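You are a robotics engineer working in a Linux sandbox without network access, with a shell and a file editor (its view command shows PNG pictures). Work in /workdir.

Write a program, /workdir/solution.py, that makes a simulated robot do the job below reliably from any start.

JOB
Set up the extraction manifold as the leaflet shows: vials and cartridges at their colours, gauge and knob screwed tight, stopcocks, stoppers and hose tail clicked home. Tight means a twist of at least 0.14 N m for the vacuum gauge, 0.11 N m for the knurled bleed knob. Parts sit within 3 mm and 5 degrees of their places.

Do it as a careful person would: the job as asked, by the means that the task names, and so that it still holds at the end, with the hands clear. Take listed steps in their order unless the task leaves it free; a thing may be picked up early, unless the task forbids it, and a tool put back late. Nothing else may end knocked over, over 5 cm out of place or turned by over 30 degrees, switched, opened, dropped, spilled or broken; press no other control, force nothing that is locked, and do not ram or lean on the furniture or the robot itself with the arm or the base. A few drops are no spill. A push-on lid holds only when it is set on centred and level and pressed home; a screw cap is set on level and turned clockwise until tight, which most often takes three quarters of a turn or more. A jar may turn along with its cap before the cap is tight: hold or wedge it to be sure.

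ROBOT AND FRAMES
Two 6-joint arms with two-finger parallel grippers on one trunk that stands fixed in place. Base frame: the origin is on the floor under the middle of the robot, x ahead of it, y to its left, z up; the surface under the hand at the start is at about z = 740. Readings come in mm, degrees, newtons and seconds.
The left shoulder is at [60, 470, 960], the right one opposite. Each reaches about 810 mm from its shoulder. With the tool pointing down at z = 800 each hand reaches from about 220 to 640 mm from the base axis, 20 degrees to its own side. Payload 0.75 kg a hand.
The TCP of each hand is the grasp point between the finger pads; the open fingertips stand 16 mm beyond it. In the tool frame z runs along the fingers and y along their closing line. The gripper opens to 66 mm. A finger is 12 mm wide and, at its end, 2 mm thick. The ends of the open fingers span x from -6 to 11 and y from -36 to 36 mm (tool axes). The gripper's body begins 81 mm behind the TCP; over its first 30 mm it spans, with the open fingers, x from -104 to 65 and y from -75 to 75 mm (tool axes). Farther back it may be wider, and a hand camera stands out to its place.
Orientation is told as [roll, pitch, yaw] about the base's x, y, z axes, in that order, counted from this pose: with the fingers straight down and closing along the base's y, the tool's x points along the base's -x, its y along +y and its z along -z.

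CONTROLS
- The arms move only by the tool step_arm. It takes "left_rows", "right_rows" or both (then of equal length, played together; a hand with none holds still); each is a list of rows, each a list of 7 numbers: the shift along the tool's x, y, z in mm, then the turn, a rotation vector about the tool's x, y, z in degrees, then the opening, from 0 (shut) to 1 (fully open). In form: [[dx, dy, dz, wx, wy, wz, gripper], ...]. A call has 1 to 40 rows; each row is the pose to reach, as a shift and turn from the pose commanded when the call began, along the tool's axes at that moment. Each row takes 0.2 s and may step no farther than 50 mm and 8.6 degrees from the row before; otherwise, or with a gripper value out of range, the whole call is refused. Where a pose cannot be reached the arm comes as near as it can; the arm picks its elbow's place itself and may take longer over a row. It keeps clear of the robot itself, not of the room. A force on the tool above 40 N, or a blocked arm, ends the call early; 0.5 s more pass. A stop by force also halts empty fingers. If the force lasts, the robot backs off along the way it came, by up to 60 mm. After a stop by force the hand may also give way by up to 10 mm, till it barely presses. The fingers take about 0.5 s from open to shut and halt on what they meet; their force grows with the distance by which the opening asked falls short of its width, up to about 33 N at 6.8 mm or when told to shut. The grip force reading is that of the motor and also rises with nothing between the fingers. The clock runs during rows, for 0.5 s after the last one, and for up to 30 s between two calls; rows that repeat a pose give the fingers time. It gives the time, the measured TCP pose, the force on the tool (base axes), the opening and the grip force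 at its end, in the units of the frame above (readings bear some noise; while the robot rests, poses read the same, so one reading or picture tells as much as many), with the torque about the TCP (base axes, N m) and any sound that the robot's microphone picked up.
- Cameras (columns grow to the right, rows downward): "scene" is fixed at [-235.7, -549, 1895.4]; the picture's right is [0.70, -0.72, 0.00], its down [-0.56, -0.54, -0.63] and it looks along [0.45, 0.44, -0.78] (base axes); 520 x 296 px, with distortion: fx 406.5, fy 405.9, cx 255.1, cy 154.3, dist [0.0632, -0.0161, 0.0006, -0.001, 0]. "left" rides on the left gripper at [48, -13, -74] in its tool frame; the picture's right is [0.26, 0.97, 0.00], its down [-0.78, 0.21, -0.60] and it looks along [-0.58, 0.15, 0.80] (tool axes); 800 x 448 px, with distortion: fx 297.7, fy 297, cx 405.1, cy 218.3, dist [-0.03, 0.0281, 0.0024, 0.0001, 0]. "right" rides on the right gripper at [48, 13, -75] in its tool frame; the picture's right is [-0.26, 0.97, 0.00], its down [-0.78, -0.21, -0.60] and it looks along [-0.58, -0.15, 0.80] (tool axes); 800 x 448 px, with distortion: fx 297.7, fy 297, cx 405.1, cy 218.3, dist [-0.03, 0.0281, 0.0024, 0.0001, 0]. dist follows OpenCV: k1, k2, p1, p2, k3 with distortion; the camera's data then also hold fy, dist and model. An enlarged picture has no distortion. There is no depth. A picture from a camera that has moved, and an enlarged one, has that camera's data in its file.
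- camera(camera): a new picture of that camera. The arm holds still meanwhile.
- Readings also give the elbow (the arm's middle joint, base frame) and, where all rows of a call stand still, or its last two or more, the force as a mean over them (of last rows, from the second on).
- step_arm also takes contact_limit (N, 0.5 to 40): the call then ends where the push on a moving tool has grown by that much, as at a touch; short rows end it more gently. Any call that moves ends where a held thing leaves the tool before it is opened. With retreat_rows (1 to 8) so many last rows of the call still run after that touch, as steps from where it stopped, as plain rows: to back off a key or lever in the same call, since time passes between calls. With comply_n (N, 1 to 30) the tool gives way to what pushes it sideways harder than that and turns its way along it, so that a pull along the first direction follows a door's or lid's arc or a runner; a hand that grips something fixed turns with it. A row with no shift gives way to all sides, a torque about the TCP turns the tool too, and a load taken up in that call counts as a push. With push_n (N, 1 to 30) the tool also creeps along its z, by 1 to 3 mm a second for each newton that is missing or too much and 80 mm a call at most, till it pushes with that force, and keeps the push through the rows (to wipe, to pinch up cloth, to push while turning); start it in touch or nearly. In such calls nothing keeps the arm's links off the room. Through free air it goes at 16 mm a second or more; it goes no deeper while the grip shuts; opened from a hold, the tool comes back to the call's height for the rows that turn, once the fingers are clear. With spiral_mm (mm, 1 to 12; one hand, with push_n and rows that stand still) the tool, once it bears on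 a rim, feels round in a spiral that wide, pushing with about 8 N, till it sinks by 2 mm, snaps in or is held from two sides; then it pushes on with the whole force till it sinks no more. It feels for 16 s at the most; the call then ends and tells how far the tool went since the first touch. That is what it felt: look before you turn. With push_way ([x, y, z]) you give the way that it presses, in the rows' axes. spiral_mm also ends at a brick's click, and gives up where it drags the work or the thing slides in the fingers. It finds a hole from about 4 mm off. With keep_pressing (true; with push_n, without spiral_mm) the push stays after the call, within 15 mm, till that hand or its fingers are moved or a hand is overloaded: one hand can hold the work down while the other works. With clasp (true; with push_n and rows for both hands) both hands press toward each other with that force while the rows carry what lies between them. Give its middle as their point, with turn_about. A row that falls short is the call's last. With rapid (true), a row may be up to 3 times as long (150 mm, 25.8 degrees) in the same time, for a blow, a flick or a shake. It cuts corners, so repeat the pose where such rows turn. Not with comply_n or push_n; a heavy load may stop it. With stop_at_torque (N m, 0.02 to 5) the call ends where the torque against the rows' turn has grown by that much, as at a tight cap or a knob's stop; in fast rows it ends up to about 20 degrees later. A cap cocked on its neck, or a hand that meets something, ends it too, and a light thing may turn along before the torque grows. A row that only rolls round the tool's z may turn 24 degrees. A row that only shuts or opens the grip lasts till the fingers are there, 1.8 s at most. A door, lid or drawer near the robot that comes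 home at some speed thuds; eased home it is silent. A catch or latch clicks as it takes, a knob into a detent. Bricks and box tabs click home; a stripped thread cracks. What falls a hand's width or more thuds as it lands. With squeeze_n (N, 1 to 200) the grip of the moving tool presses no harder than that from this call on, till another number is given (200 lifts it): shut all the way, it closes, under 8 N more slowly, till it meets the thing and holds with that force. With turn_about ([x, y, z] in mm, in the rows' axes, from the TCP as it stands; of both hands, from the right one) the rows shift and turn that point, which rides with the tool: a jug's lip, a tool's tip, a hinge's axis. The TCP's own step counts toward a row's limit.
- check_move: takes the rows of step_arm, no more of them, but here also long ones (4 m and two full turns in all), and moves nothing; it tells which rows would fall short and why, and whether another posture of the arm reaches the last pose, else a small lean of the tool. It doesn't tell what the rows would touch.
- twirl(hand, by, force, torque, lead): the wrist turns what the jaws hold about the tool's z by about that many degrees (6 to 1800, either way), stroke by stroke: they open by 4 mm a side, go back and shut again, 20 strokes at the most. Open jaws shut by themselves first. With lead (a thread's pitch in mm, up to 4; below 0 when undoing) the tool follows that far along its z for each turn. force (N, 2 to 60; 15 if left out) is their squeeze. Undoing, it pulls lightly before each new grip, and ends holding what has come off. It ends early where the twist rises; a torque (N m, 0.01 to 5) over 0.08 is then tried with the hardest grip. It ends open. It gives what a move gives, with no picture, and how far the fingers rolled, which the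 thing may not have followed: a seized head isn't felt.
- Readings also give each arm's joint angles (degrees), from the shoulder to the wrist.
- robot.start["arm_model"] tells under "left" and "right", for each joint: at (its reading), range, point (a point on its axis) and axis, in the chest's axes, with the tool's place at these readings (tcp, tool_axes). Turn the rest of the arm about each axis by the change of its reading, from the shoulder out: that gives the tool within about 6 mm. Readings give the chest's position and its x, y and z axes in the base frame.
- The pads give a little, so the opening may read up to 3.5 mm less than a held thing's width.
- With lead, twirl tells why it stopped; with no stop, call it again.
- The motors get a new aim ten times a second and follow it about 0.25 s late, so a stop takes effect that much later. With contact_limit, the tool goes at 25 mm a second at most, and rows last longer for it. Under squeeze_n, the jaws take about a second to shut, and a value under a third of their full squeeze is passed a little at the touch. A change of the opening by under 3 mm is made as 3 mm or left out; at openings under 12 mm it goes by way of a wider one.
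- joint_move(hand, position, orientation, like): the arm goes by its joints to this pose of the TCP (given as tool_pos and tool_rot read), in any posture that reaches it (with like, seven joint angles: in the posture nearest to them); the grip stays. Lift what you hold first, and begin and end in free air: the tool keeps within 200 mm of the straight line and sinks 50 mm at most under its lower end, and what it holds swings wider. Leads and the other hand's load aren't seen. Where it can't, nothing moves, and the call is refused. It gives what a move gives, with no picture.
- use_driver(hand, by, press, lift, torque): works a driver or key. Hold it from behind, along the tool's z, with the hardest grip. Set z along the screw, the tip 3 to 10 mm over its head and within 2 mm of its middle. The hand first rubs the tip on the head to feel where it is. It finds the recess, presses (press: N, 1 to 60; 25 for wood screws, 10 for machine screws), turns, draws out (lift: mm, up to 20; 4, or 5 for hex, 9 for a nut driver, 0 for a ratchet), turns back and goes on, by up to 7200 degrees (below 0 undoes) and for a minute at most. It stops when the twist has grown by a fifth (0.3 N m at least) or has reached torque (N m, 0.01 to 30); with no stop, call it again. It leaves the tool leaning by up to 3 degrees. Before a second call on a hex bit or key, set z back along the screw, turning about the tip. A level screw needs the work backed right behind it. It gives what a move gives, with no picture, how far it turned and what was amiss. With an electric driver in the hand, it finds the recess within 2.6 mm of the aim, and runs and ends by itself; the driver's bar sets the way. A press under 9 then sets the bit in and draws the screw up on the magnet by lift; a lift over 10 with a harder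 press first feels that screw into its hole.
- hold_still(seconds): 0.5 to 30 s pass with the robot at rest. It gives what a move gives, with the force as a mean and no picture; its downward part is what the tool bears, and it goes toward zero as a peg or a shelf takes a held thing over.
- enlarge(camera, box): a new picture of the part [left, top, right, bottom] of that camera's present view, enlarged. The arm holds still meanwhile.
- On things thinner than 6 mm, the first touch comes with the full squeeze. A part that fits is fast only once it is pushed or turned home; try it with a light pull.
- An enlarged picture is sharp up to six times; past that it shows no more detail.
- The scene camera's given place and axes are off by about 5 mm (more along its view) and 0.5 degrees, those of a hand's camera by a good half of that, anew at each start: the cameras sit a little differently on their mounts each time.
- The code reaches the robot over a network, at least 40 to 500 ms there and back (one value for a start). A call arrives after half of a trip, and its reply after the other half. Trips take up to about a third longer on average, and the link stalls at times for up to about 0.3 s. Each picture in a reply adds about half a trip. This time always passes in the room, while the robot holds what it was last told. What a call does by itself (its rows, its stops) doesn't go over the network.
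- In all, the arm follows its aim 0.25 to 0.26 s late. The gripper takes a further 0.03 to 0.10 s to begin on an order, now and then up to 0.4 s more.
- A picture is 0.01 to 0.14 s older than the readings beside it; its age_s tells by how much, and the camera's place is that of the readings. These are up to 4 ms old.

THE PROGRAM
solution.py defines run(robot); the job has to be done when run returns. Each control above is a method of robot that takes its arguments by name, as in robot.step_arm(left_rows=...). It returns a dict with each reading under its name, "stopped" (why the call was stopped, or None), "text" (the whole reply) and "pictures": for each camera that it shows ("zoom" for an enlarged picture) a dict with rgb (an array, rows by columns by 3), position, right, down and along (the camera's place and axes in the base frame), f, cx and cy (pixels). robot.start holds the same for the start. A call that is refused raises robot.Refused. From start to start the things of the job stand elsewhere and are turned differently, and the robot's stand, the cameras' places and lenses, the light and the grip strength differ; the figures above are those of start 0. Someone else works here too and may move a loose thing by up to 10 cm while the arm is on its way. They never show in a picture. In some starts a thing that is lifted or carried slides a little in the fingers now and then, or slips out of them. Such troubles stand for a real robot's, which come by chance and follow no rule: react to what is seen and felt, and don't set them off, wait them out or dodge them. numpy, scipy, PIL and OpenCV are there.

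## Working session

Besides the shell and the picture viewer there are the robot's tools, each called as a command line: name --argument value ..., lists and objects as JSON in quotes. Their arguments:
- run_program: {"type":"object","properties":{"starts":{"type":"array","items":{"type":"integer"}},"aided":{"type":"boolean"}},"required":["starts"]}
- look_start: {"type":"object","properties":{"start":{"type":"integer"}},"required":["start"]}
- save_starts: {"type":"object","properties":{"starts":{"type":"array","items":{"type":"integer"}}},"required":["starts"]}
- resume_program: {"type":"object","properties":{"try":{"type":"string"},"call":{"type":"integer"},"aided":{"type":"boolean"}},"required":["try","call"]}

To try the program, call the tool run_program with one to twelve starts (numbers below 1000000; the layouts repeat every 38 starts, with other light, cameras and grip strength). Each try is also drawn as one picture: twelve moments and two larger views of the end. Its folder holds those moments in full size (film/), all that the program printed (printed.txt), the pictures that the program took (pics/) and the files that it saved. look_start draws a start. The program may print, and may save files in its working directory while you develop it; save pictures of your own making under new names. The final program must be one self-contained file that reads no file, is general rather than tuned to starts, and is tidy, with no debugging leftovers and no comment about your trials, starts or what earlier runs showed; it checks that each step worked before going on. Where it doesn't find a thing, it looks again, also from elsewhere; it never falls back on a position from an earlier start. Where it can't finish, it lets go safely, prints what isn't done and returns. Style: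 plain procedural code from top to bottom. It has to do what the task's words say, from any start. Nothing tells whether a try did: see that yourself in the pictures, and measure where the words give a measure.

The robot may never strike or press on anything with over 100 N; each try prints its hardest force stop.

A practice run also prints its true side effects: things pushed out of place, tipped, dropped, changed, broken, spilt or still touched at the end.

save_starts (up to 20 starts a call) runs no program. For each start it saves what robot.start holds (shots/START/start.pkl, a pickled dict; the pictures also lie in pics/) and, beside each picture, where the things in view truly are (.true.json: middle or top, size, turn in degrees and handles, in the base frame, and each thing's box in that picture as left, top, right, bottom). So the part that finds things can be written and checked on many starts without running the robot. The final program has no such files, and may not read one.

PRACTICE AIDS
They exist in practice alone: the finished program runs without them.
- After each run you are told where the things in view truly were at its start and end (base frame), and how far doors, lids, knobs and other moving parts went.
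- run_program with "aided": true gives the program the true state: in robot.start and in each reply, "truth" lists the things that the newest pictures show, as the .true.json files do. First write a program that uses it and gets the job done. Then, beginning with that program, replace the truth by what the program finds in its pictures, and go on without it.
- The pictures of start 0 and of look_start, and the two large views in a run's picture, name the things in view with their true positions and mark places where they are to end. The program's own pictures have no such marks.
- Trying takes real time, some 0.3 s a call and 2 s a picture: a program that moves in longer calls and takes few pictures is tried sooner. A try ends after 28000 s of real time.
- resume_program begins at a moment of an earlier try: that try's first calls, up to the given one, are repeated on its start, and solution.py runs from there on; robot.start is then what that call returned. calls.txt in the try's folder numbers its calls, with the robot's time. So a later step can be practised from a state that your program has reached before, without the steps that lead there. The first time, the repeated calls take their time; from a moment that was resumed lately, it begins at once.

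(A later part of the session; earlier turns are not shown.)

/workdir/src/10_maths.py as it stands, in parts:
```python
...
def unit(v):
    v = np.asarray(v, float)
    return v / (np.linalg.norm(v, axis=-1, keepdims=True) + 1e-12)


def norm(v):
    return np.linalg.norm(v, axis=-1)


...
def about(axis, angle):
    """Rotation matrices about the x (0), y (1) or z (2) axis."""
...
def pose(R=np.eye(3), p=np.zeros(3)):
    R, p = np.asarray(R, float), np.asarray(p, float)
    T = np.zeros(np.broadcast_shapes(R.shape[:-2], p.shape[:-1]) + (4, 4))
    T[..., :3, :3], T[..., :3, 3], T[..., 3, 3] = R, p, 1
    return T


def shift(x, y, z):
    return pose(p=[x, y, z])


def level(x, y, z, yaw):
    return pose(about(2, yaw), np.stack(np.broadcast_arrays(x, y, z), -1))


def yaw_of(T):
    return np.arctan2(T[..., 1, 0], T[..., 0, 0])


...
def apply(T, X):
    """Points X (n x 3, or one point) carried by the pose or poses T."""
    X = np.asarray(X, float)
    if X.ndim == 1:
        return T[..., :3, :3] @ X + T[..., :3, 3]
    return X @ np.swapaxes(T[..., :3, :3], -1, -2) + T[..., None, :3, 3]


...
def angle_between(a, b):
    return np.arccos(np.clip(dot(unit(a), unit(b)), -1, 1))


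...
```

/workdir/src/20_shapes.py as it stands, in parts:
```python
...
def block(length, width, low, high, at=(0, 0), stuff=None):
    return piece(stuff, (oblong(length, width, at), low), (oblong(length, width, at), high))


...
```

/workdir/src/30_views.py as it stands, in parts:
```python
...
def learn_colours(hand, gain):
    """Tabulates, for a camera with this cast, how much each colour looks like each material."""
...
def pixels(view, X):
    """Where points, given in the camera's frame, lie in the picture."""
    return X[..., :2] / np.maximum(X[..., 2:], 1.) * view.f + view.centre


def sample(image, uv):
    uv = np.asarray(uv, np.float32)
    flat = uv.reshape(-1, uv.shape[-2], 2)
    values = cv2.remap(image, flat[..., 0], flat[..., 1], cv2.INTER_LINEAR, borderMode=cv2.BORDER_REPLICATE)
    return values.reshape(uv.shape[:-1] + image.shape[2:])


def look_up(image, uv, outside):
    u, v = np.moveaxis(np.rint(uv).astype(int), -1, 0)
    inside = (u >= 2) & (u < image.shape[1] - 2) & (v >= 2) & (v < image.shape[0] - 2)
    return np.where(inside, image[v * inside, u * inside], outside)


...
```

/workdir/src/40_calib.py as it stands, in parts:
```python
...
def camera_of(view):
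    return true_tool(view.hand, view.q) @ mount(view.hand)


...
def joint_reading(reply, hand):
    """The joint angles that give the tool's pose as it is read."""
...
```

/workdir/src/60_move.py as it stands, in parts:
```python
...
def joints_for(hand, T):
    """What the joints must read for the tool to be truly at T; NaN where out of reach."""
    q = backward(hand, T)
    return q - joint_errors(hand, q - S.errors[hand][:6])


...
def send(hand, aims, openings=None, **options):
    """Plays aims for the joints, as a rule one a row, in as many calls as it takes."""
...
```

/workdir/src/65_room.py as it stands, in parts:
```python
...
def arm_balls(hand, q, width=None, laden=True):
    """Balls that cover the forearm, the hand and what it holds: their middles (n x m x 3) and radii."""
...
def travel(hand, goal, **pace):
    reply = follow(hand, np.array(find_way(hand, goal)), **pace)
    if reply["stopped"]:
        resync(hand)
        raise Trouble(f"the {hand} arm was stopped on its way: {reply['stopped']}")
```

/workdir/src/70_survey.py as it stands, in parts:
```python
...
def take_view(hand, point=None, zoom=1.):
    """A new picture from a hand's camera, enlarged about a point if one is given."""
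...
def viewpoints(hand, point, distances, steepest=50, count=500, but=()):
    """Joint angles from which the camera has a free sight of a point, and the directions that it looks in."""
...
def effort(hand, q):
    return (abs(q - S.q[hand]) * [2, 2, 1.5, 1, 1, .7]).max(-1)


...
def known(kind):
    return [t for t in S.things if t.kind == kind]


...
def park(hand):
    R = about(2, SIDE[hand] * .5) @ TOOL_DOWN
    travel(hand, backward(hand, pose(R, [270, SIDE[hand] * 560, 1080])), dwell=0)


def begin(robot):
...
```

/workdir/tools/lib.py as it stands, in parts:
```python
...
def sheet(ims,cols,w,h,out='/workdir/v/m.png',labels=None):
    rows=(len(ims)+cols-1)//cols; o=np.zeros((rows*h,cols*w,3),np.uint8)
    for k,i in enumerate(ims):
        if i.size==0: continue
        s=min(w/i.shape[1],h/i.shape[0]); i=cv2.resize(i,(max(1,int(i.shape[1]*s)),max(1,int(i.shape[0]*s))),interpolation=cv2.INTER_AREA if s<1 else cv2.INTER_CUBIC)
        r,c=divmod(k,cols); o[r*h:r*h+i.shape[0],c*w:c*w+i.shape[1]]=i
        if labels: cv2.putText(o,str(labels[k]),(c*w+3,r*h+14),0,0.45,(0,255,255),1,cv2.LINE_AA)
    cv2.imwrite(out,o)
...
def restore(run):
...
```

View /workdir/v/m.png

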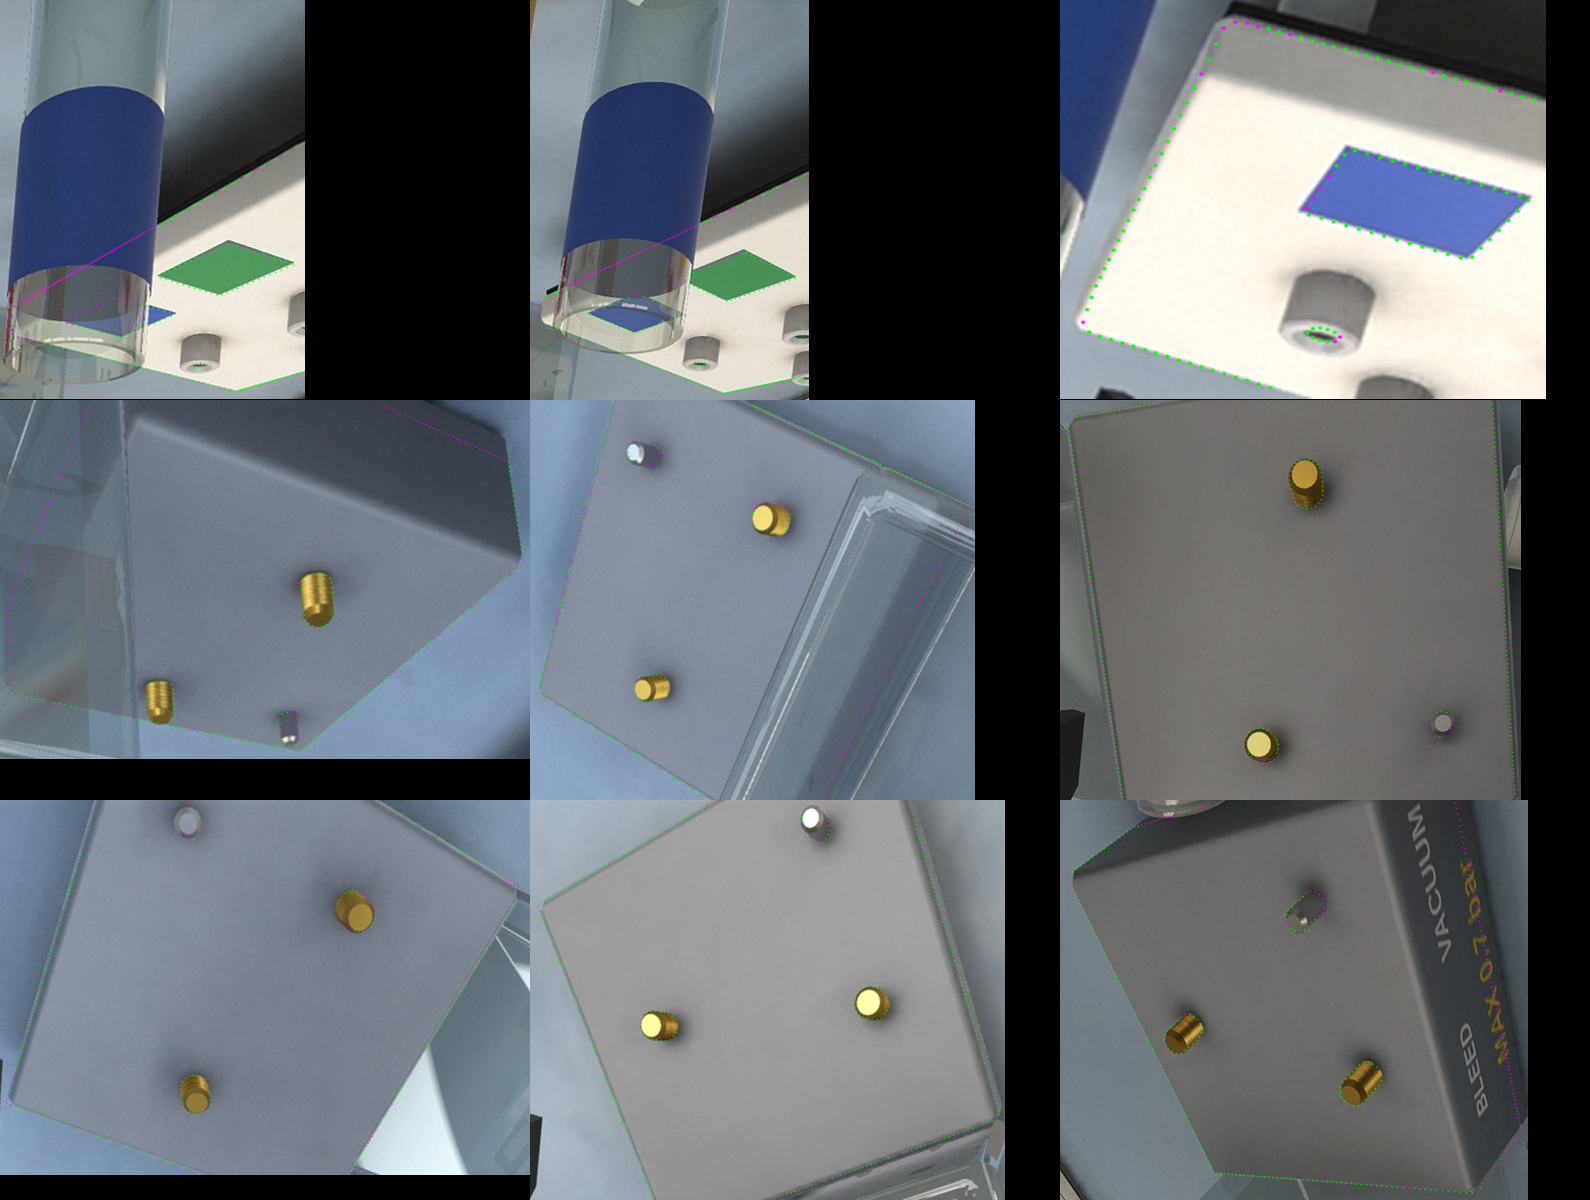

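```bash
cd /workdir; cat > /tmp/b.py <<'E'
import sys; sys.path.insert(0,'/workdir/tools')
from lib import *
# colour statistics of faces, by model
def tones(v,X,T):
    uv=pixels(v,apply(inv(camera_of(v))@T,X)); ok=(look_up(v.hidden,uv,1)==0)&(apply(inv(camera_of(v))@T,X)[:,2]>30)
    c=sample(v.rgb,uv)[ok]*S.gain[v.hand]+12
    return np.c_[np.log(c.mean(1)),np.log(c[:,0]/c[:,1]),np.log(c[:,2]/c[:,1])]
from collections import defaultdict
for r in ('014_start0','014_start7','014_start30','011_start3'):
    D,V=restore(r); A=defaultdict(list)
    for v in V:
        for kind,faces in (('chamber',dict(btop=([180,0,38],EZ,[30,15,0]),bx=([228,0,20],EX,[0,35,8]),by=([180,55,20],EY,[35,0,8]),bmy=([180,-55,20],-EY,[35,0,8]),
                    tab=([240,0,0],EX,[3,35,0]))),('tray',dict(ttop=([20,-20,18],EZ,[10,30,0]),tx=([90,0,9],EX,[0,90,3]),ty=([0,120,9],EY,[70,0,3]),tmx=([-90,0,9],-EX,[0,90,3]),tmy=([0,-120,9],-EY,[70,0,3]),ttab=([96,0,0],EX,[2,90,0])))):
            T=known(kind)[0].T; eye=apply(inv(T),camera_of(v)[:3,3])
            for n,(c,nn,h) in faces.items():
                if unit(eye-c)@nn>.4 and norm(eye-c)<450:
                    A[n].append(tones(v,c+np.random.uniform(-1,1,(40,3))*h,T))
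    print(r)
    for n,a in A.items():
        a=np.vstack(a)
        if len(a): print('  ',n,len(a),*np.percentile(a,[10,50,90],0).T)
E
python /tmp/b.py
```

```text
014_start0
   btop 441 [4.9  5.01 5.13] [-0.1  -0.07 -0.06] [0.04 0.07 0.08]
   ttop 615 [4.5  4.61 4.74] [-0.08 -0.07 -0.05] [0.07 0.09 0.11]
   by 145 [4.3  4.46 4.54] [-0.13 -0.12 -0.09] [0.1  0.12 0.13]
   tmx 28 [4.46 4.51 4.6 ] [-0.09 -0.08 -0.07] [0.01 0.03 0.05]
   bx 86 [4.45 4.58 4.72] [-0.13 -0.12 -0.09] [0.05 0.12 0.14]
   tab 145 [4.56 4.97 5.09] [-0.2  -0.18 -0.15] [0.14 0.16 0.17]
014_start7
   btop 528 [4.99 5.09 5.15] [-0.08 -0.07 -0.05] [0.05 0.07 0.09]
   ttop 649 [4.6  4.69 4.77] [-0.1  -0.09 -0.07] [0.09 0.11 0.12]
   tmx 21 [4.53 4.56 4.6 ] [-0.14 -0.08 -0.05] [0.01 0.03 0.1 ]
   by 245 [4.46 4.6  4.7 ] [-0.13 -0.11 -0.09] [0.11 0.13 0.14]
   bx 149 [4.31 4.47 4.67] [-0.29 -0.13 -0.11] [-0.01  0.13  0.15]
   tab 150 [4.28 4.84 4.92] [-0.75 -0.21 -0.19] [-0.31  0.13  0.18]
   tx 5 [4.08 4.09 4.13] [-0.11 -0.11 -0.1 ] [0.09 0.1  0.12]
   ttab 7 [4.67 4.74 4.77] [-0.16 -0.16 -0.15] [0.12 0.13 0.14]
014_start30
   btop 500 [4.83 4.92 5.08] [-0.08 -0.06 -0.05] [0.05 0.06 0.08]
   ttop 718 [4.48 4.62 4.72] [-0.08 -0.06 -0.05] [0.07 0.08 0.1 ]
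   tmx 89 [3.98 4.08 4.25] [-0.13 -0.11 -0.1 ] [0.1  0.12 0.13]
   bmy 127 [4.21 4.29 4.83] [-0.13 -0.1  -0.07] [0.08 0.1  0.13]
   bx 236 [4.05 4.2  4.83] [-0.13 -0.1  -0.05] [0.01 0.07 0.11]
   tab 209 [4.13 4.51 4.77] [-0.82 -0.18 -0.15] [-0.37  0.12  0.15]
   tx 42 [3.72 3.88 3.93] [-0.12 -0.09 -0.07] [0.08 0.11 0.13]
   ttab 47 [4.19 4.32 4.51] [-0.14 -0.13 -0.12] [0.1  0.11 0.13]
011_start3
   ttop 159 [4.62 4.67 4.7 ] [-0.1  -0.08 -0.06] [0.08 0.09 0.11]
   btop 160 [4.93 5.   5.12] [-0.07 -0.06 -0.04] [0.06 0.07 0.08]
   tmx 18 [3.87 3.91 3.96] [-0.16 -0.13 -0.11] [0.12 0.14 0.16]
```

```bash
cd /workdir; cat > /tmp/a.py <<'E'
import sys; sys.path.insert(0,'/workdir/tools')
from lib import *
ims=[];lab=[]
for r in ('014_start0','014_start7','014_start30'):
    D,V=restore(r)
    T={}
    for l in D['log']:
        for o in l[2].get('truth') or []: T[(o['name'],*o['centre'])]=o
    for o in T.values():
        if any(k in o['name'] for k in('gauge','knob','hose','leaf')): print(r,{k:v for k,v in o.items() if k not in('box',)})
    k=[v for v in V if v.hand=='right' and 500<v.f<560]
    ims+= [v.rgb[...,::-1] for v in k[:2]]; lab+=[f'{r} {v.n}' for v in k[:2]]
sheet(ims,2,800,448,labels=lab)
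E
rm -f v/m.png; python /tmp/a.py
```

```text
(no output)
```

View /workdir/v/m.png

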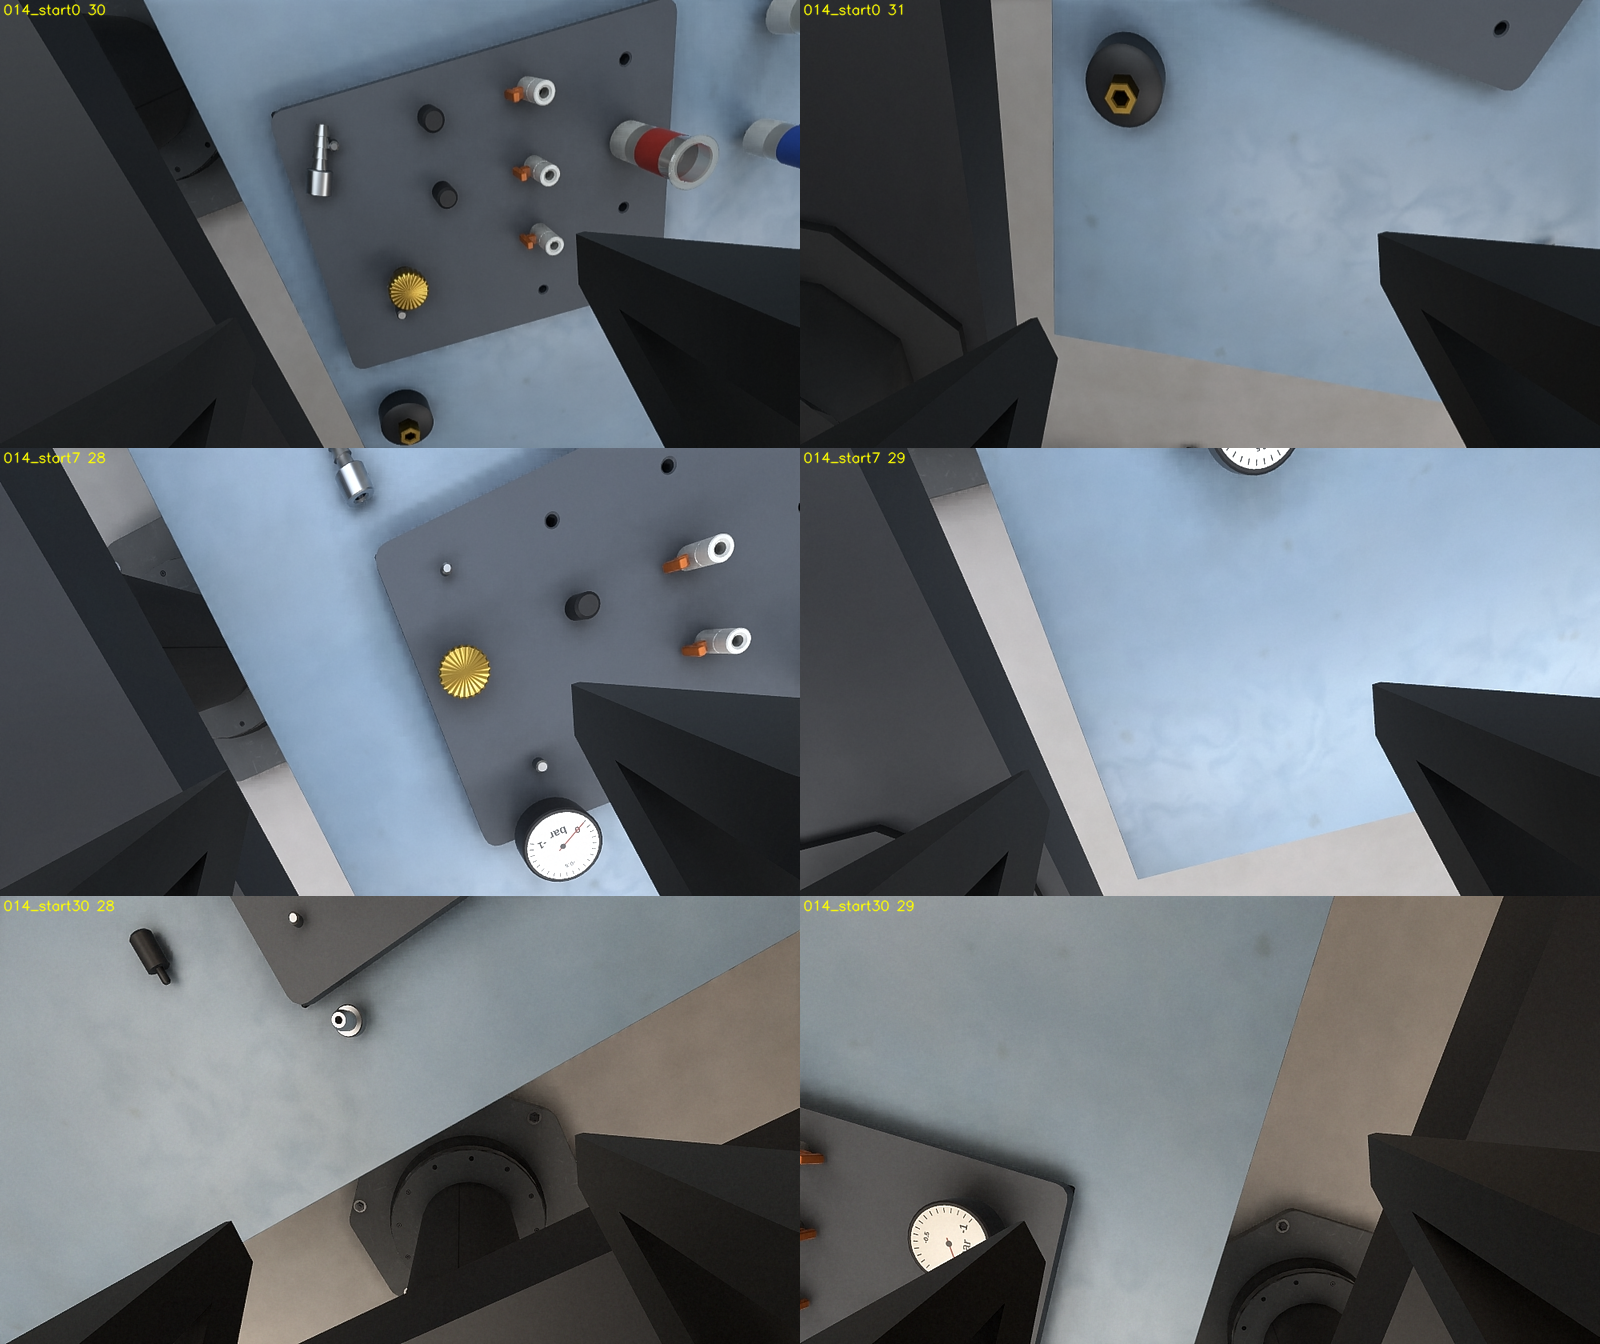

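```bash
cd /workdir; cat >> tools/live.py <<'E'
def start_no(): return int(os.getcwd().split('start')[-1])
def warm(robot,run):
    begin(robot)
    st=pickle.load(open(f'/workdir/runs/{run}_start{start_no()}/log.pkl','rb'))['state']
    for k in('errors','things','sightings','calibrated','doubt'): setattr(S,k,st[k])
    for h in HANDS: learn_colours(h,st['gain'][h])
    for t in S.things: t.shape=SHAPES[t.kind] if t.kind in SHAPES else t.shape
E
cat > /tmp/a.py <<'E'
import sys; sys.path.insert(0,'/workdir/tools')
from lib import *
out={}
for s,items in ((0,[('hose',30,322,165,765),('knob',30,408,290,780),('gauge',31,322,85,762)]),(7,[('hose',28,348,25,747),('knob',28,465,224,780),('gauge',28,560,392,790)]),(30,[('hose',28,349,124,760),('gauge',29,150,344,790)])):
    D,V=restore(f'014_start{s}'); out[s]=[]
    for n,k,u,v,z in items:
        C=camera_of(V[k]); d=C[:3,:3]@np.r_[(np.array([u,v])-V[k].centre)/V[k].f,1]; P=C[:3,3]+d*(z-C[2,3])/d[2]
        if z>775: P[2]-=10
        out[s].append((n,P.round().tolist()))
print(out)
E
python /tmp/a.py
```

```text
{0: [('hose', [257.0, -80.0, 765.0]), ('knob', [282.0, -167.0, 770.0]), ('gauge', [246.0, -288.0, 762.0])], 7: [('hose', [303.0, -26.0, 747.0]), ('knob', [321.0, -135.0, 770.0]), ('gauge', [339.0, -238.0, 780.0])], 30: [('hose', [332.0, -92.0, 760.0]), ('gauge', [396.0, -210.0, 780.0])]}
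```

```bash
cd /workdir; cat > solution.py <<'E'
import sys; sys.path.insert(0,'/workdir/tools')
from live import *
W={0: [('hose', [257.0, -80.0, 765.0]), ('knob', [282.0, -167.0, 770.0]), ('gauge', [246.0, -288.0, 762.0])], 7: [('hose', [303.0, -26.0, 747.0]), ('knob', [321.0, -135.0, 770.0]), ('gauge', [339.0, -238.0, 780.0])], 30: [('hose', [332.0, -92.0, 760.0]), ('gauge', [396.0, -210.0, 780.0])]}
@guarded
def run(robot):
    warm(robot,'014')
    S.unknown[0].shape[0]=block(700,2000,0,835,(540,0))
    for n,P in W[start_no()]:
        un=[]; S.tag=n
        for k in range(3):
            P=np.array(P,float); q,sight=viewpoints('right',P,(170,230),75,3000,known('tray'))
            if not len(q): break
            cost=effort('right',q)*.3+3*abs(angle_between(sight,-EZ)-[1.25,1.1,.5][k])+sum(8*np.maximum(1.2-angle_between(sight,u),0) for u in un)
            i=cost.argmin(); un.append(sight[i]); travel('right',q[i],dwell=3); take_view('right',P,4.5)
    park('right')
    S.tag='gripper'
    # the left hand seen from the right one
    for yaw,w in ((0,66),(1.57,66),(1.57,12)):
        T=pose(about(2,yaw)@TOOL_DOWN,[330,40,930]); travel('left',joints_for('left',T)); send('left',np.array([S.aim['left']]*4),w)
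        if yaw==0:
            R=np.c_[[1,0,0],[0,0,-1],[0,1,0]]@about(2,np.pi); q,sight=viewpoints('right',np.array([330,40,1010.]),(280,380),95,6000)
            i=angle_between(sight,EY).argmin(); travel('right',q[i],dwell=3)
        take_view('right',np.array([330,40,1010.]),1.5)
E
```

```text
(no output)
```

run_program --starts '[0,7,30]' --aided true

```text
start 0: the program ran to its end; ended at 101 s after 39 calls; force stops 0; side effects: none; picture: runs/015_start0/film.png
truly, at the start (base frame, mm): glass manifold chamber middle [436.0, 187.0, 797.0], turned 65.0 degrees; vial carrier middle [283.0, 522.0, 788.0], turned -91.0 degrees; manifold cover middle [618.0, 541.0, 772.0], turned -147.0 degrees; red collection vial middle [382.0, 501.0, 786.0], turned 145.0 degrees; red extraction cartridge middle [442.0, -133.0, 790.0], turned -95.0 degrees; yellow collection vial middle [409.0, 657.0, 786.0], turned 171.0 degrees; yellow extraction cartridge middle [667.0, -170.0, 782.0], turned 42.0 degrees; green collection vial middle [391.0, 412.0, 786.0], turned -88.0 degrees; green extraction cartridge middle [544.0, -97.0, 782.0], turned -31.0 degrees; blue collection vial middle [448.0, 540.0, 786.0], turned -27.0 degrees; blue extraction cartridge middle [535.0, -164.0, 782.0], turned -137.0 degrees; stopcock middle [382.0, -84.0, 769.0], turned -95.0 degrees; stopcock middle [378.0, -127.0, 769.0], turned -95.0 degrees; stopcock middle [375.0, -171.0, 769.0], turned -95.0 degrees; stopcock middle [556.0, -351.0, 745.0], turned -31.0 degrees; port stopper middle [326.0, -79.0, 763.0], turned -95.0 degrees
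truly, at the end (base frame, mm): glass manifold chamber middle [436.0, 187.0, 797.0], turned 65.0 degrees; vial carrier middle [283.0, 522.0, 788.0], turned -91.0 degrees; manifold cover middle [618.0, 541.0, 772.0], turned -147.0 degrees; red collection vial middle [382.0, 501.0, 786.0], turned 145.0 degrees; red extraction cartridge middle [442.0, -133.0, 790.0], turned -95.0 degrees; yellow collection vial middle [409.0, 657.0, 786.0], turned 171.0 degrees; yellow extraction cartridge middle [667.0, -170.0, 782.0], turned 42.0 degrees; green collection vial middle [391.0, 412.0, 786.0], turned -88.0 degrees; green extraction cartridge middle [544.0, -97.0, 782.0], turned -31.0 degrees; blue collection vial middle [448.0, 540.0, 786.0], turned -27.0 degrees; blue extraction cartridge middle [535.0, -164.0, 782.0], turned -137.0 degrees; stopcock middle [382.0, -84.0, 769.0], turned -95.0 degrees; stopcock middle [378.0, -127.0, 769.0], turned -95.0 degrees; stopcock middle [375.0, -171.0, 769.0], turned -95.0 degrees; stopcock middle [556.0, -351.0, 745.0], turned -31.0 degrees; port stopper middle [326.0, -79.0, 763.0], turned -95.0 degrees
cpu 4 calls 39

start 7: the program ran to its end; ended at 114 s after 41 calls; force stops 0; side effects: none; picture: runs/015_start7/film.png
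truly, at the start (base frame, mm): glass manifold chamber middle [466.0, 190.0, 797.0], turned 81.0 degrees; vial carrier middle [277.0, 497.0, 788.0], turned -94.0 degrees; manifold cover middle [598.0, 540.0, 772.0], turned -175.0 degrees; red collection vial middle [331.0, 306.0, 786.0], turned 161.0 degrees; red extraction cartridge middle [596.0, -146.0, 782.0], turned -31.0 degrees; yellow collection vial middle [383.0, 694.0, 786.0], turned -167.0 degrees; yellow extraction cartridge middle [505.0, -221.0, 790.0], turned -90.0 degrees; green collection vial middle [480.0, 438.0, 786.0], turned 24.0 degrees; green extraction cartridge middle [536.0, 2.0, 752.0], turned -6.0 degrees; blue collection vial middle [391.0, 642.0, 786.0], turned -112.0 degrees; blue extraction cartridge middle [573.0, -215.0, 782.0], turned 83.0 degrees; stopcock middle [419.0, -48.0, 745.0], turned 92.0 degrees; stopcock middle [441.0, -133.0, 769.0], turned -90.0 degrees; stopcock middle [441.0, -177.0, 769.0], turned -90.0 degrees; stopcock middle [559.0, -289.0, 745.0], turned 14.0 degrees; port stopper middle [387.0, -27.0, 746.0], turned 10.0 degrees
truly, at the end (base frame, mm): glass manifold chamber middle [466.0, 190.0, 797.0], turned 81.0 degrees; vial carrier middle [277.0, 497.0, 788.0], turned -94.0 degrees; manifold cover middle [598.0, 540.0, 772.0], turned -175.0 degrees; red collection vial middle [331.0, 306.0, 786.0], turned 161.0 degrees; red extraction cartridge middle [596.0, -146.0, 782.0], turned -31.0 degrees; yellow collection vial middle [383.0, 694.0, 786.0], turned -167.0 degrees; yellow extraction cartridge middle [505.0, -221.0, 790.0], turned -90.0 degrees; green collection vial middle [480.0, 438.0, 786.0], turned 24.0 degrees; green extraction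 cartridge middle [536.0, 2.0, 752.0], turned -6.0 degrees; blue collection vial middle [391.0, 642.0, 786.0], turned -112.0 degrees; blue extraction cartridge middle [573.0, -215.0, 782.0], turned 83.0 degrees; stopcock middle [419.0, -48.0, 745.0], turned 92.0 degrees; stopcock middle [441.0, -133.0, 769.0], turned -90.0 degrees; port stopper middle [387.0, -27.0, 746.0], turned 10.0 degrees; port stopper middle [385.0, -133.0, 763.0], turned -90.0 degrees; vacuum gauge middle [332.0, -243.0, 776.0], turned -178.0 degrees
cpu 4 calls 41

start 30: the program ran to its end; ended at 84 s after 31 calls; force stops 0; side effects: none; picture: runs/015_start30/film.png
truly, at the start (base frame, mm): glass manifold chamber middle [542.0, 192.0, 797.0], turned -82.0 degrees; vial carrier middle [338.0, 483.0, 788.0], turned -88.0 degrees; manifold cover middle [598.0, 540.0, 772.0], turned -101.0 degrees; red collection vial middle [455.0, 484.0, 786.0], turned -14.0 degrees; red extraction cartridge middle [555.0, -133.0, 790.0], turned -90.0 degrees; yellow collection vial middle [425.0, 603.0, 786.0], turned -9.0 degrees; yellow extraction cartridge middle [562.0, -299.0, 782.0], turned 50.0 degrees; green collection vial middle [394.0, 301.0, 786.0], turned 9.0 degrees; green extraction cartridge middle [582.0, -23.0, 752.0], turned -5.0 degrees; blue collection vial middle [485.0, 562.0, 786.0], turned 34.0 degrees; blue extraction cartridge middle [615.0, -184.0, 782.0], turned -85.0 degrees; stopcock middle [491.0, -41.0, 745.0], turned 163.0 degrees; stopcock middle [491.0, -133.0, 769.0], turned -90.0 degrees; stopcock middle [491.0, -177.0, 769.0], turned -90.0 degrees; stopcock middle [491.0, -221.0, 769.0], turned -90.0 degrees; port stopper middle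 [407.0, -8.0, 746.0], turned 177.0 degrees
truly, at the end (base frame, mm): glass manifold chamber middle [542.0, 192.0, 797.0], turned -82.0 degrees; vial carrier middle [338.0, 483.0, 788.0], turned -88.0 degrees; manifold cover middle [598.0, 540.0, 772.0], turned -101.0 degrees; red collection vial middle [455.0, 484.0, 786.0], turned -14.0 degrees; red extraction cartridge middle [555.0, -133.0, 790.0], turned -90.0 degrees; yellow collection vial middle [425.0, 603.0, 786.0], turned -9.0 degrees; yellow extraction cartridge middle [562.0, -299.0, 782.0], turned 50.0 degrees; green collection vial middle [394.0, 301.0, 786.0], turned 9.0 degrees; green extraction cartridge middle [582.0, -23.0, 752.0], turned -5.0 degrees; blue collection vial middle [485.0, 562.0, 786.0], turned 34.0 degrees; blue extraction cartridge middle [615.0, -184.0, 782.0], turned -85.0 degrees; stopcock middle [491.0, -41.0, 745.0], turned 163.0 degrees; stopcock middle [491.0, -133.0, 769.0], turned -90.0 degrees; stopcock middle [491.0, -177.0, 769.0], turned -90.0 degrees; stopcock middle [491.0, -221.0, 769.0], turned -90.0 degrees; port stopper middle [407.0, -8.0, 746.0], turned 177.0 degrees
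cpu 3 calls 31
```

```bash
cd /workdir; cat > /tmp/a.py <<'E'
import sys; sys.path.insert(0,'/workdir/tools')
from lib import *
ims=[];lab=[];g=[]
for r in ('015_start0','015_start7','015_start30'):
    D,V=restore(r)
    for v in V:
        if v.tag!='gripper': ims.append(v.rgb[:,176:624,::-1]); lab.append(f'{r[9:]} {v.n}')
        elif r=='015_start7':
            X,rad=arm_balls('left',np.array(joint_reading(D['log'][v.call-1][2],'left'))[None],D['log'][v.call-1][2]['left_width'])
            Y=apply(inv(camera_of(v)),X[0]); im=np.ascontiguousarray(v.rgb[...,::-1])
            for p,y,rr in zip(pixels(v,Y),Y,rad): cv2.circle(im,tuple(p.astype(int).tolist()),max(1,int(rr*v.f/y[2])),(0,255,0),1)
            g.append(im[:,150:650])
sheet(ims,6,300,300,labels=lab); sheet(g,3,500,448,out='v/m2.png')
E
rm -f v/m.png; python /tmp/a.py
```

```text
Traceback (most recent call last):
  File "/tmp/a.py", line 9, in <module>
    X,rad=arm_balls('left',np.array(joint_reading(D['log'][v.call-1][2],'left'))[None],D['log'][v.call-1][2]['left_width'])
                                    ~~~~~~~~~~~~~^^^^^^^^^^^^^^^^^^^^^^^^^^^^^^
  File "/workdir/src/40_calib.py", line 39, in joint_reading
    q = np.array(reply[hand + "_joint angles"], float)[[0, 1, 3, 4, 5, 6]] * joint_signs(hand)
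                 ~~~~~^^^^^^^^^^^^^^^^^^^^^^^^
KeyError: 'left_joint angles'
```

View /workdir/v/m.png

```text
The path /workdir/v/m.png does not exist. Please provide a valid path.
```

View /workdir/v/m2.png

```text
The path /workdir/v/m2.png does not exist. Please provide a valid path.
```

```bash
cd /workdir; sed -i 's/v.call-1/v.call-2/g' /tmp/a.py; python /tmp/a.py
```

```text
(no output)
```

View /workdir/v/m.png

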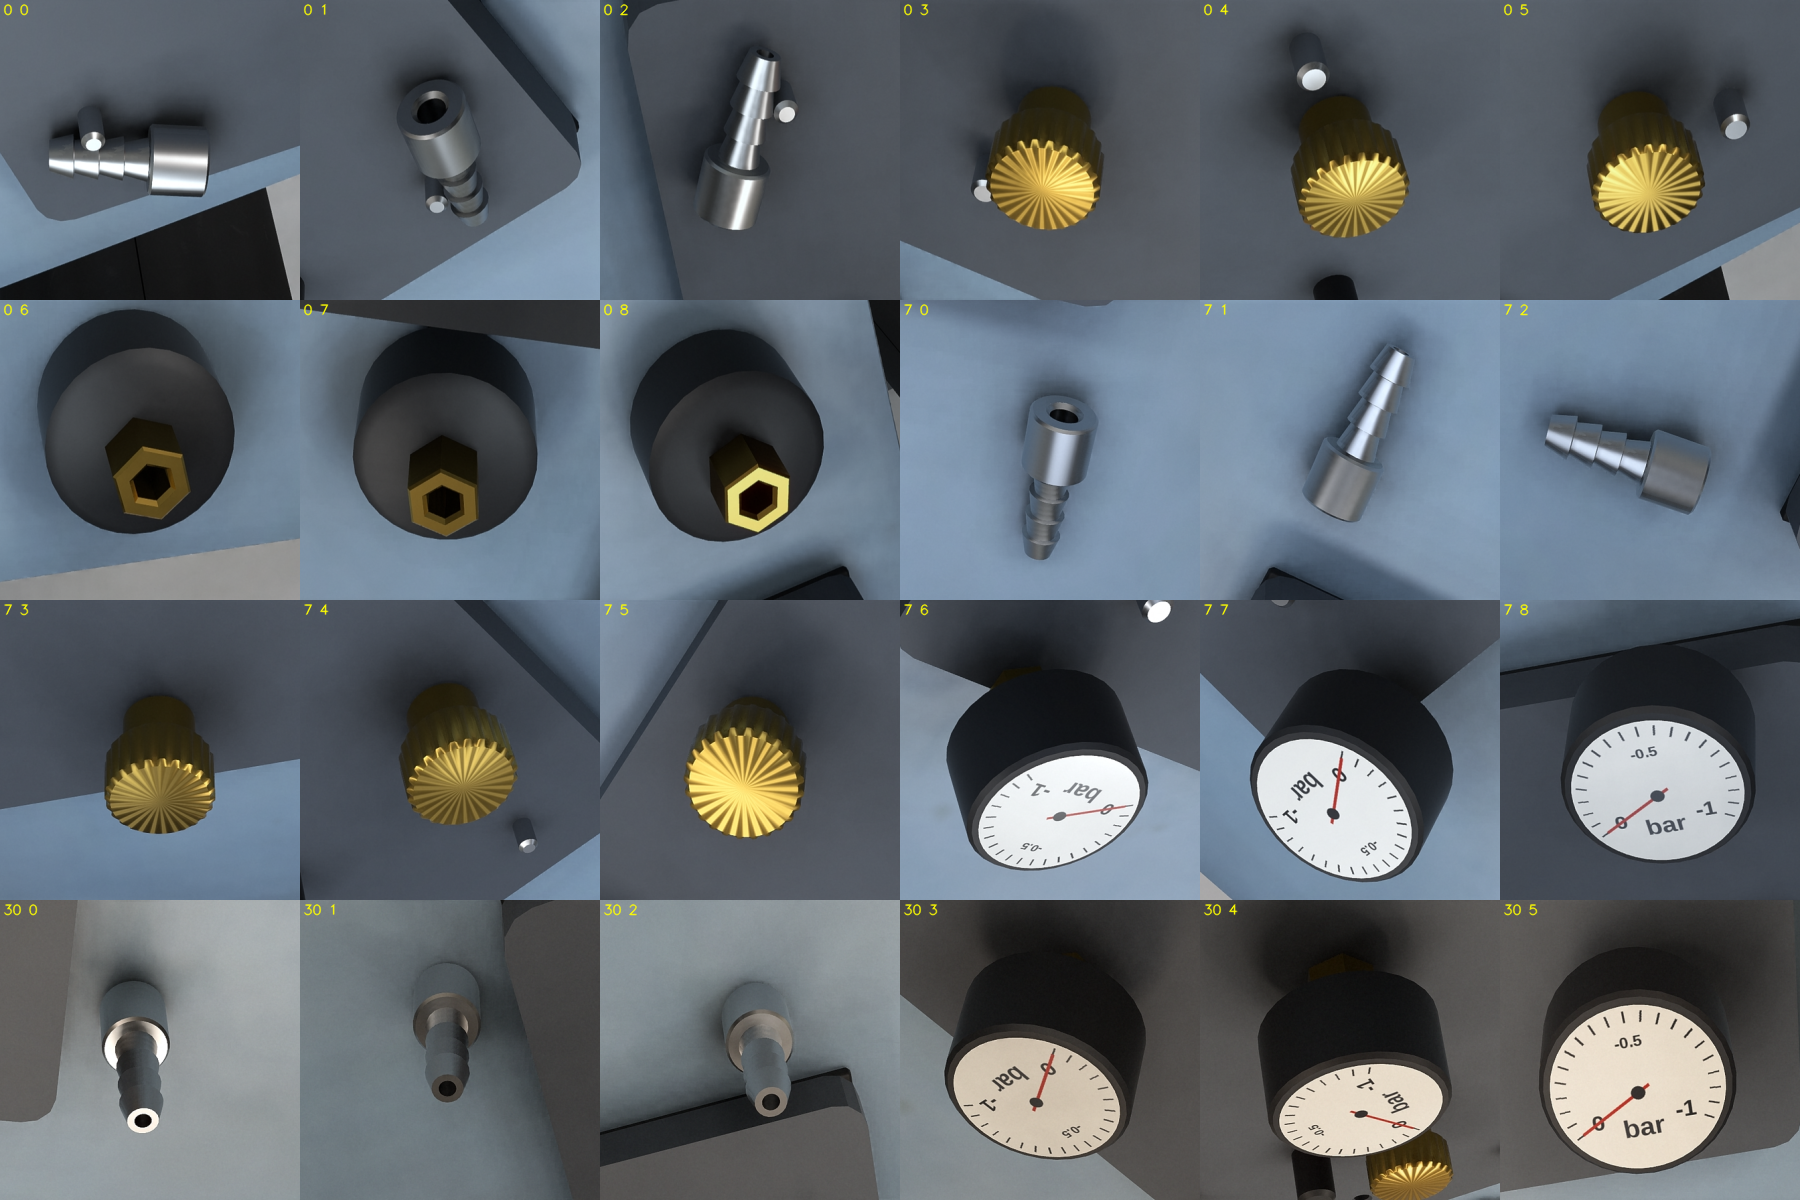

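View /workdir/v/m2.png

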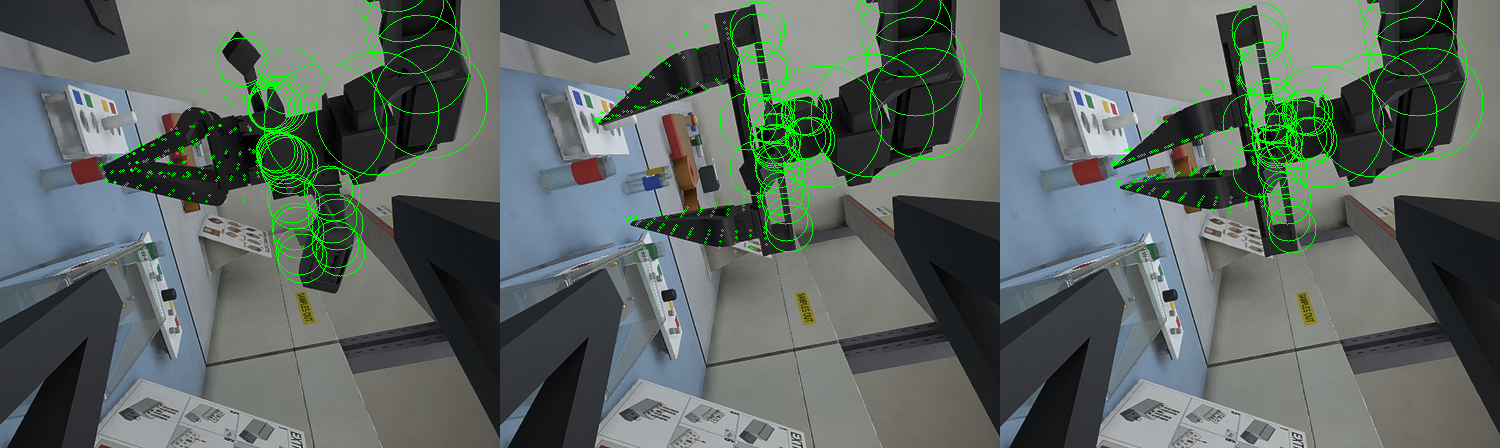

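```bash
cd /workdir; cat > tools/layouts.py <<'E'
import sys; sys.path.insert(0,'/workdir/tools')
from lib import *
def layout(n):
    T={}
    for f in sorted(glob.glob(f'/workdir/shots/{n}/pics/*.true.json')):
        j=json.load(open(f))
        for o in (j if isinstance(j,list) else j.get('things',[])): T[(o['name'],*o['centre'])]=o
    return list(T.values())
if __name__=='__main__':
    print(layout(0)[0])
    for n in range(38):
        L=layout(n); c=[o for o in L if 'chamber' in o['name']][0]
        T=level(*c['centre'][:2],740,c['yaw']*DEG if 'yaw' in c else c['turn']*DEG)@shift(-54,0,0)
        s=f"{n:2d} {T[0,3]:.0f},{T[1,3]:4.0f} yaw {yaw_of(T)/DEG:4.0f} "
        for k,p in [*STUDS.items(),('p-',(-84,0)),('p+',(84,0))]:
            X=apply(T,[*p,0]); s+=f" {k[:2]} "+'/'.join(f"{norm((X-SHOULDER[h])[:2]):.0f}" for h in HANDS)
        for k in('carrier','cover'):
            for o in L:
                if k in o['name']: s+=f" {k[:2]} {norm((np.array(o['centre'])-SHOULDER['left'])[:2]):.0f}"
        s+=' | '+' '.join(o['name'].split()[-1][:5]+str(o['tilt']) for o in L if o['tilt']>10)
        print(s)
E
python tools/layouts.py
```

```text
{'name': 'glass manifold chamber', 'centre': [436.0, 187.0, 797.0], 'size': [348.0, 110.0, 115.0], 'yaw': 65.0, 'tilt': 0, 'foot_top_z': [740.0, 855.0], 'box': [207, 102, 267, 182]}
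 0 413, 138 yaw   65  ga 433/881 kn 493/867 ho 496/914 p- 517/620 p+ 465/787 ca 229 co 562 | stopc90
 1 339, 219 yaw  -83  ga 539/610 kn 494/588 ho 536/550 p- 317/818 p+ 443/671 ca 231 co 567 | stopc90 stopc90
 2 504, 132 yaw -112  ga 655/585 kn 592/584 ho 618/539 p- 542/830 p+ 586/667 ca 264 co 570 | stopc90 stopc90
 3 492, 122 yaw  -90  ga 701/618 kn 647/587 ho 685/554 p- 506/802 p+ 611/667 ca 211 co 582 | stopc90 stopc90
 4 462, 117 yaw   97  ga 393/840 kn 455/858 ho 433/897 p- 600/651 p+ 475/777 ca 213 co 587 | stopc90
 5 489, 146 yaw -118  ga 620/577 kn 556/586 ho 578/540 p- 531/834 p+ 558/667 ca 228 co 587 | stopc90 stopc90
 6 499,  47 yaw  153  ga 452/632 kn 446/693 ho 402/695 p- 690/703 p+ 530/664 ca 221 co 552 | stopc90 stopc90
 7 458, 137 yaw   81  ga 425/884 kn 489/887 ho 481/930 p- 567/650 p+ 481/803 ca 219 co 543 | cartr88 stopc90 stopc90 stopp90
 8 383, 236 yaw  -54  ga 580/733 kn 549/680 ho 595/666 p- 320/821 p+ 480/739 ca 226 co 496 | cartr89 stopc90 stopp90 gauge63
 9 461, 250 yaw  -90  ga 587/690 kn 530/669 ho 565/630 p- 423/898 p+ 503/752 ca 241 co 533 | stopc90
10 452, 272 yaw -157  ga 378/687 kn 326/746 ho 312/716 p- 497/906 p+ 390/776 ca 233 co 499 | stopc90 stopc90
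11 326, 197 yaw    2  ga 505/831 kn 523/770 ho 561/799 p- 330/689 p+ 442/756 ca 199 co 567 | cartr89 stopc90 stopp90
12 365, 183 yaw  -41  ga 599/722 kn 582/662 ho 629/661 p- 335/749 p+ 503/703 ca 244 co 498 | stopc90
13 483, 319 yaw  -91  ga 558/756 kn 497/738 ho 527/698 p- 430/971 p+ 483/821 ca 259 co 625 | cartr89 stopc90 stopc90 stopp90
14 365, 344 yaw -125  ga 367/688 kn 303/725 ho 320/681 p- 358/951 p+ 322/788 ca 242 co 433 | stopc90
15 363, 123 yaw    6  ga 565/800 kn 591/743 ho 626/777 p- 418/625 p+ 514/716 ca 219 co 471 | stopc90 stopc90 stopp90
16 444, 143 yaw -167  ga 450/585 kn 397/647 ho 383/623 p- 558/785 p+ 459/666 ca 190 co 450 | stopc90 stopc90
17 484, 323 yaw  -92  ga 554/757 kn 493/741 ho 522/701 p- 431/975 p+ 480/825 ca 245 co 550 | stopc90 stopp90
18 410,  56 yaw   62  ga 475/810 kn 537/796 ho 536/842 p- 578/548 p+ 516/716 ca 223 co 550 | cartr88 stopc90 stopc90 stopp90
19 405, 201 yaw  -50  ga 620/733 kn 592/676 ho 639/669 p- 356/791 p+ 520/727 ca 248 co 577 | cartr88 stopc90
20 416,  71 yaw   -1  ga 654/780 kn 675/723 ho 712/757 p- 482/607 p+ 595/696 ca 215 co 582 | stopc90
21 543, 188 yaw  -80  ga 707/728 kn 654/687 ho 692/661 p- 509/876 p+ 617/761 ca 284 co 676 | stopc90 stopp90
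22 439, 218 yaw  146  ga 276/794 kn 296/847 ho 249/861 p- 539/782 p+ 371/797 ca 219 co 501 | stopc90 stopp90
23 475, 275 yaw -162  ga 376/708 kn 330/768 ho 308/741 p- 523/916 p+ 402/793 ca 243 co 566 | stopc90
24 479, 145 yaw  -90  ga 675/624 kn 621/596 ho 659/561 p- 483/815 p+ 586/676 ca 239 co 554 | stopc90 stopc90
25 355, 252 yaw    4  ga 505/898 kn 517/838 ho 558/867 p- 308/747 p+ 434/821 ca 231 co 503 | cartr89 stopc90
26 511, 311 yaw -127  ga 486/720 kn 424/748 ho 428/702 p- 510/986 p+ 460/819 ca 255 co 598 | cartr88 cartr77 stopc90
27 443,   7 yaw  112  ga 421/696 kn 464/730 ho 423/760 p- 682/576 p+ 522/657 ca 233 co 576 | cartr88 stopc90 stopp90
28 448, 183 yaw  142  ga 302/775 kn 324/827 ho 278/843 p- 566/753 p+ 398/774 ca 249 co 528 | cartr89 stopp90
29 480, 228 yaw  -89  ga 618/688 kn 562/663 ho 597/626 p- 447/887 p+ 533/745 ca 216 co 636 | cartr88 stopc90 stopp90
30 534, 245 yaw  -82  ga 662/756 kn 606/721 ho 641/690 p- 484/923 p+ 575/798 ca 278 co 543 | cartr88 stopc90 stopp90
31 359, 198 yaw  -89  ga 560/590 kn 511/573 ho 551/533 p- 352/809 p+ 466/657 ca 201 co 535 | stopc90
32 477, 289 yaw  -98  ga 555/713 kn 494/704 ho 522/661 p- 439/945 p+ 483/788 ca 280 co 536 | stopc90
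33 447,  99 yaw  128  ga 353/739 kn 385/782 ho 340/806 p- 619/668 p+ 453/719 ca 215 co 477 | stopc90
34 376, 118 yaw  -89  ga 635/536 kn 588/513 ho 630/476 p- 413/742 p+ 539/596 ca 236 co 549 | stopc90 stopc90 stopp90
35 441, 208 yaw   90  ga 362/928 kn 426/936 ho 417/978 p- 515/706 p+ 421/852 ca 280 co 611 | cartr88 stopc90 stopc90
36 351, 208 yaw  -25  ga 562/782 kn 556/718 ho 601/729 p- 312/745 p+ 473/740 ca 205 co 455 | cartr88 stopc90 stopc90 stopp90
37 498, 184 yaw  152  ga 349/761 kn 360/819 ho 313/825 p- 607/800 p+ 439/783 ca 220 co 540 | stopp90
```

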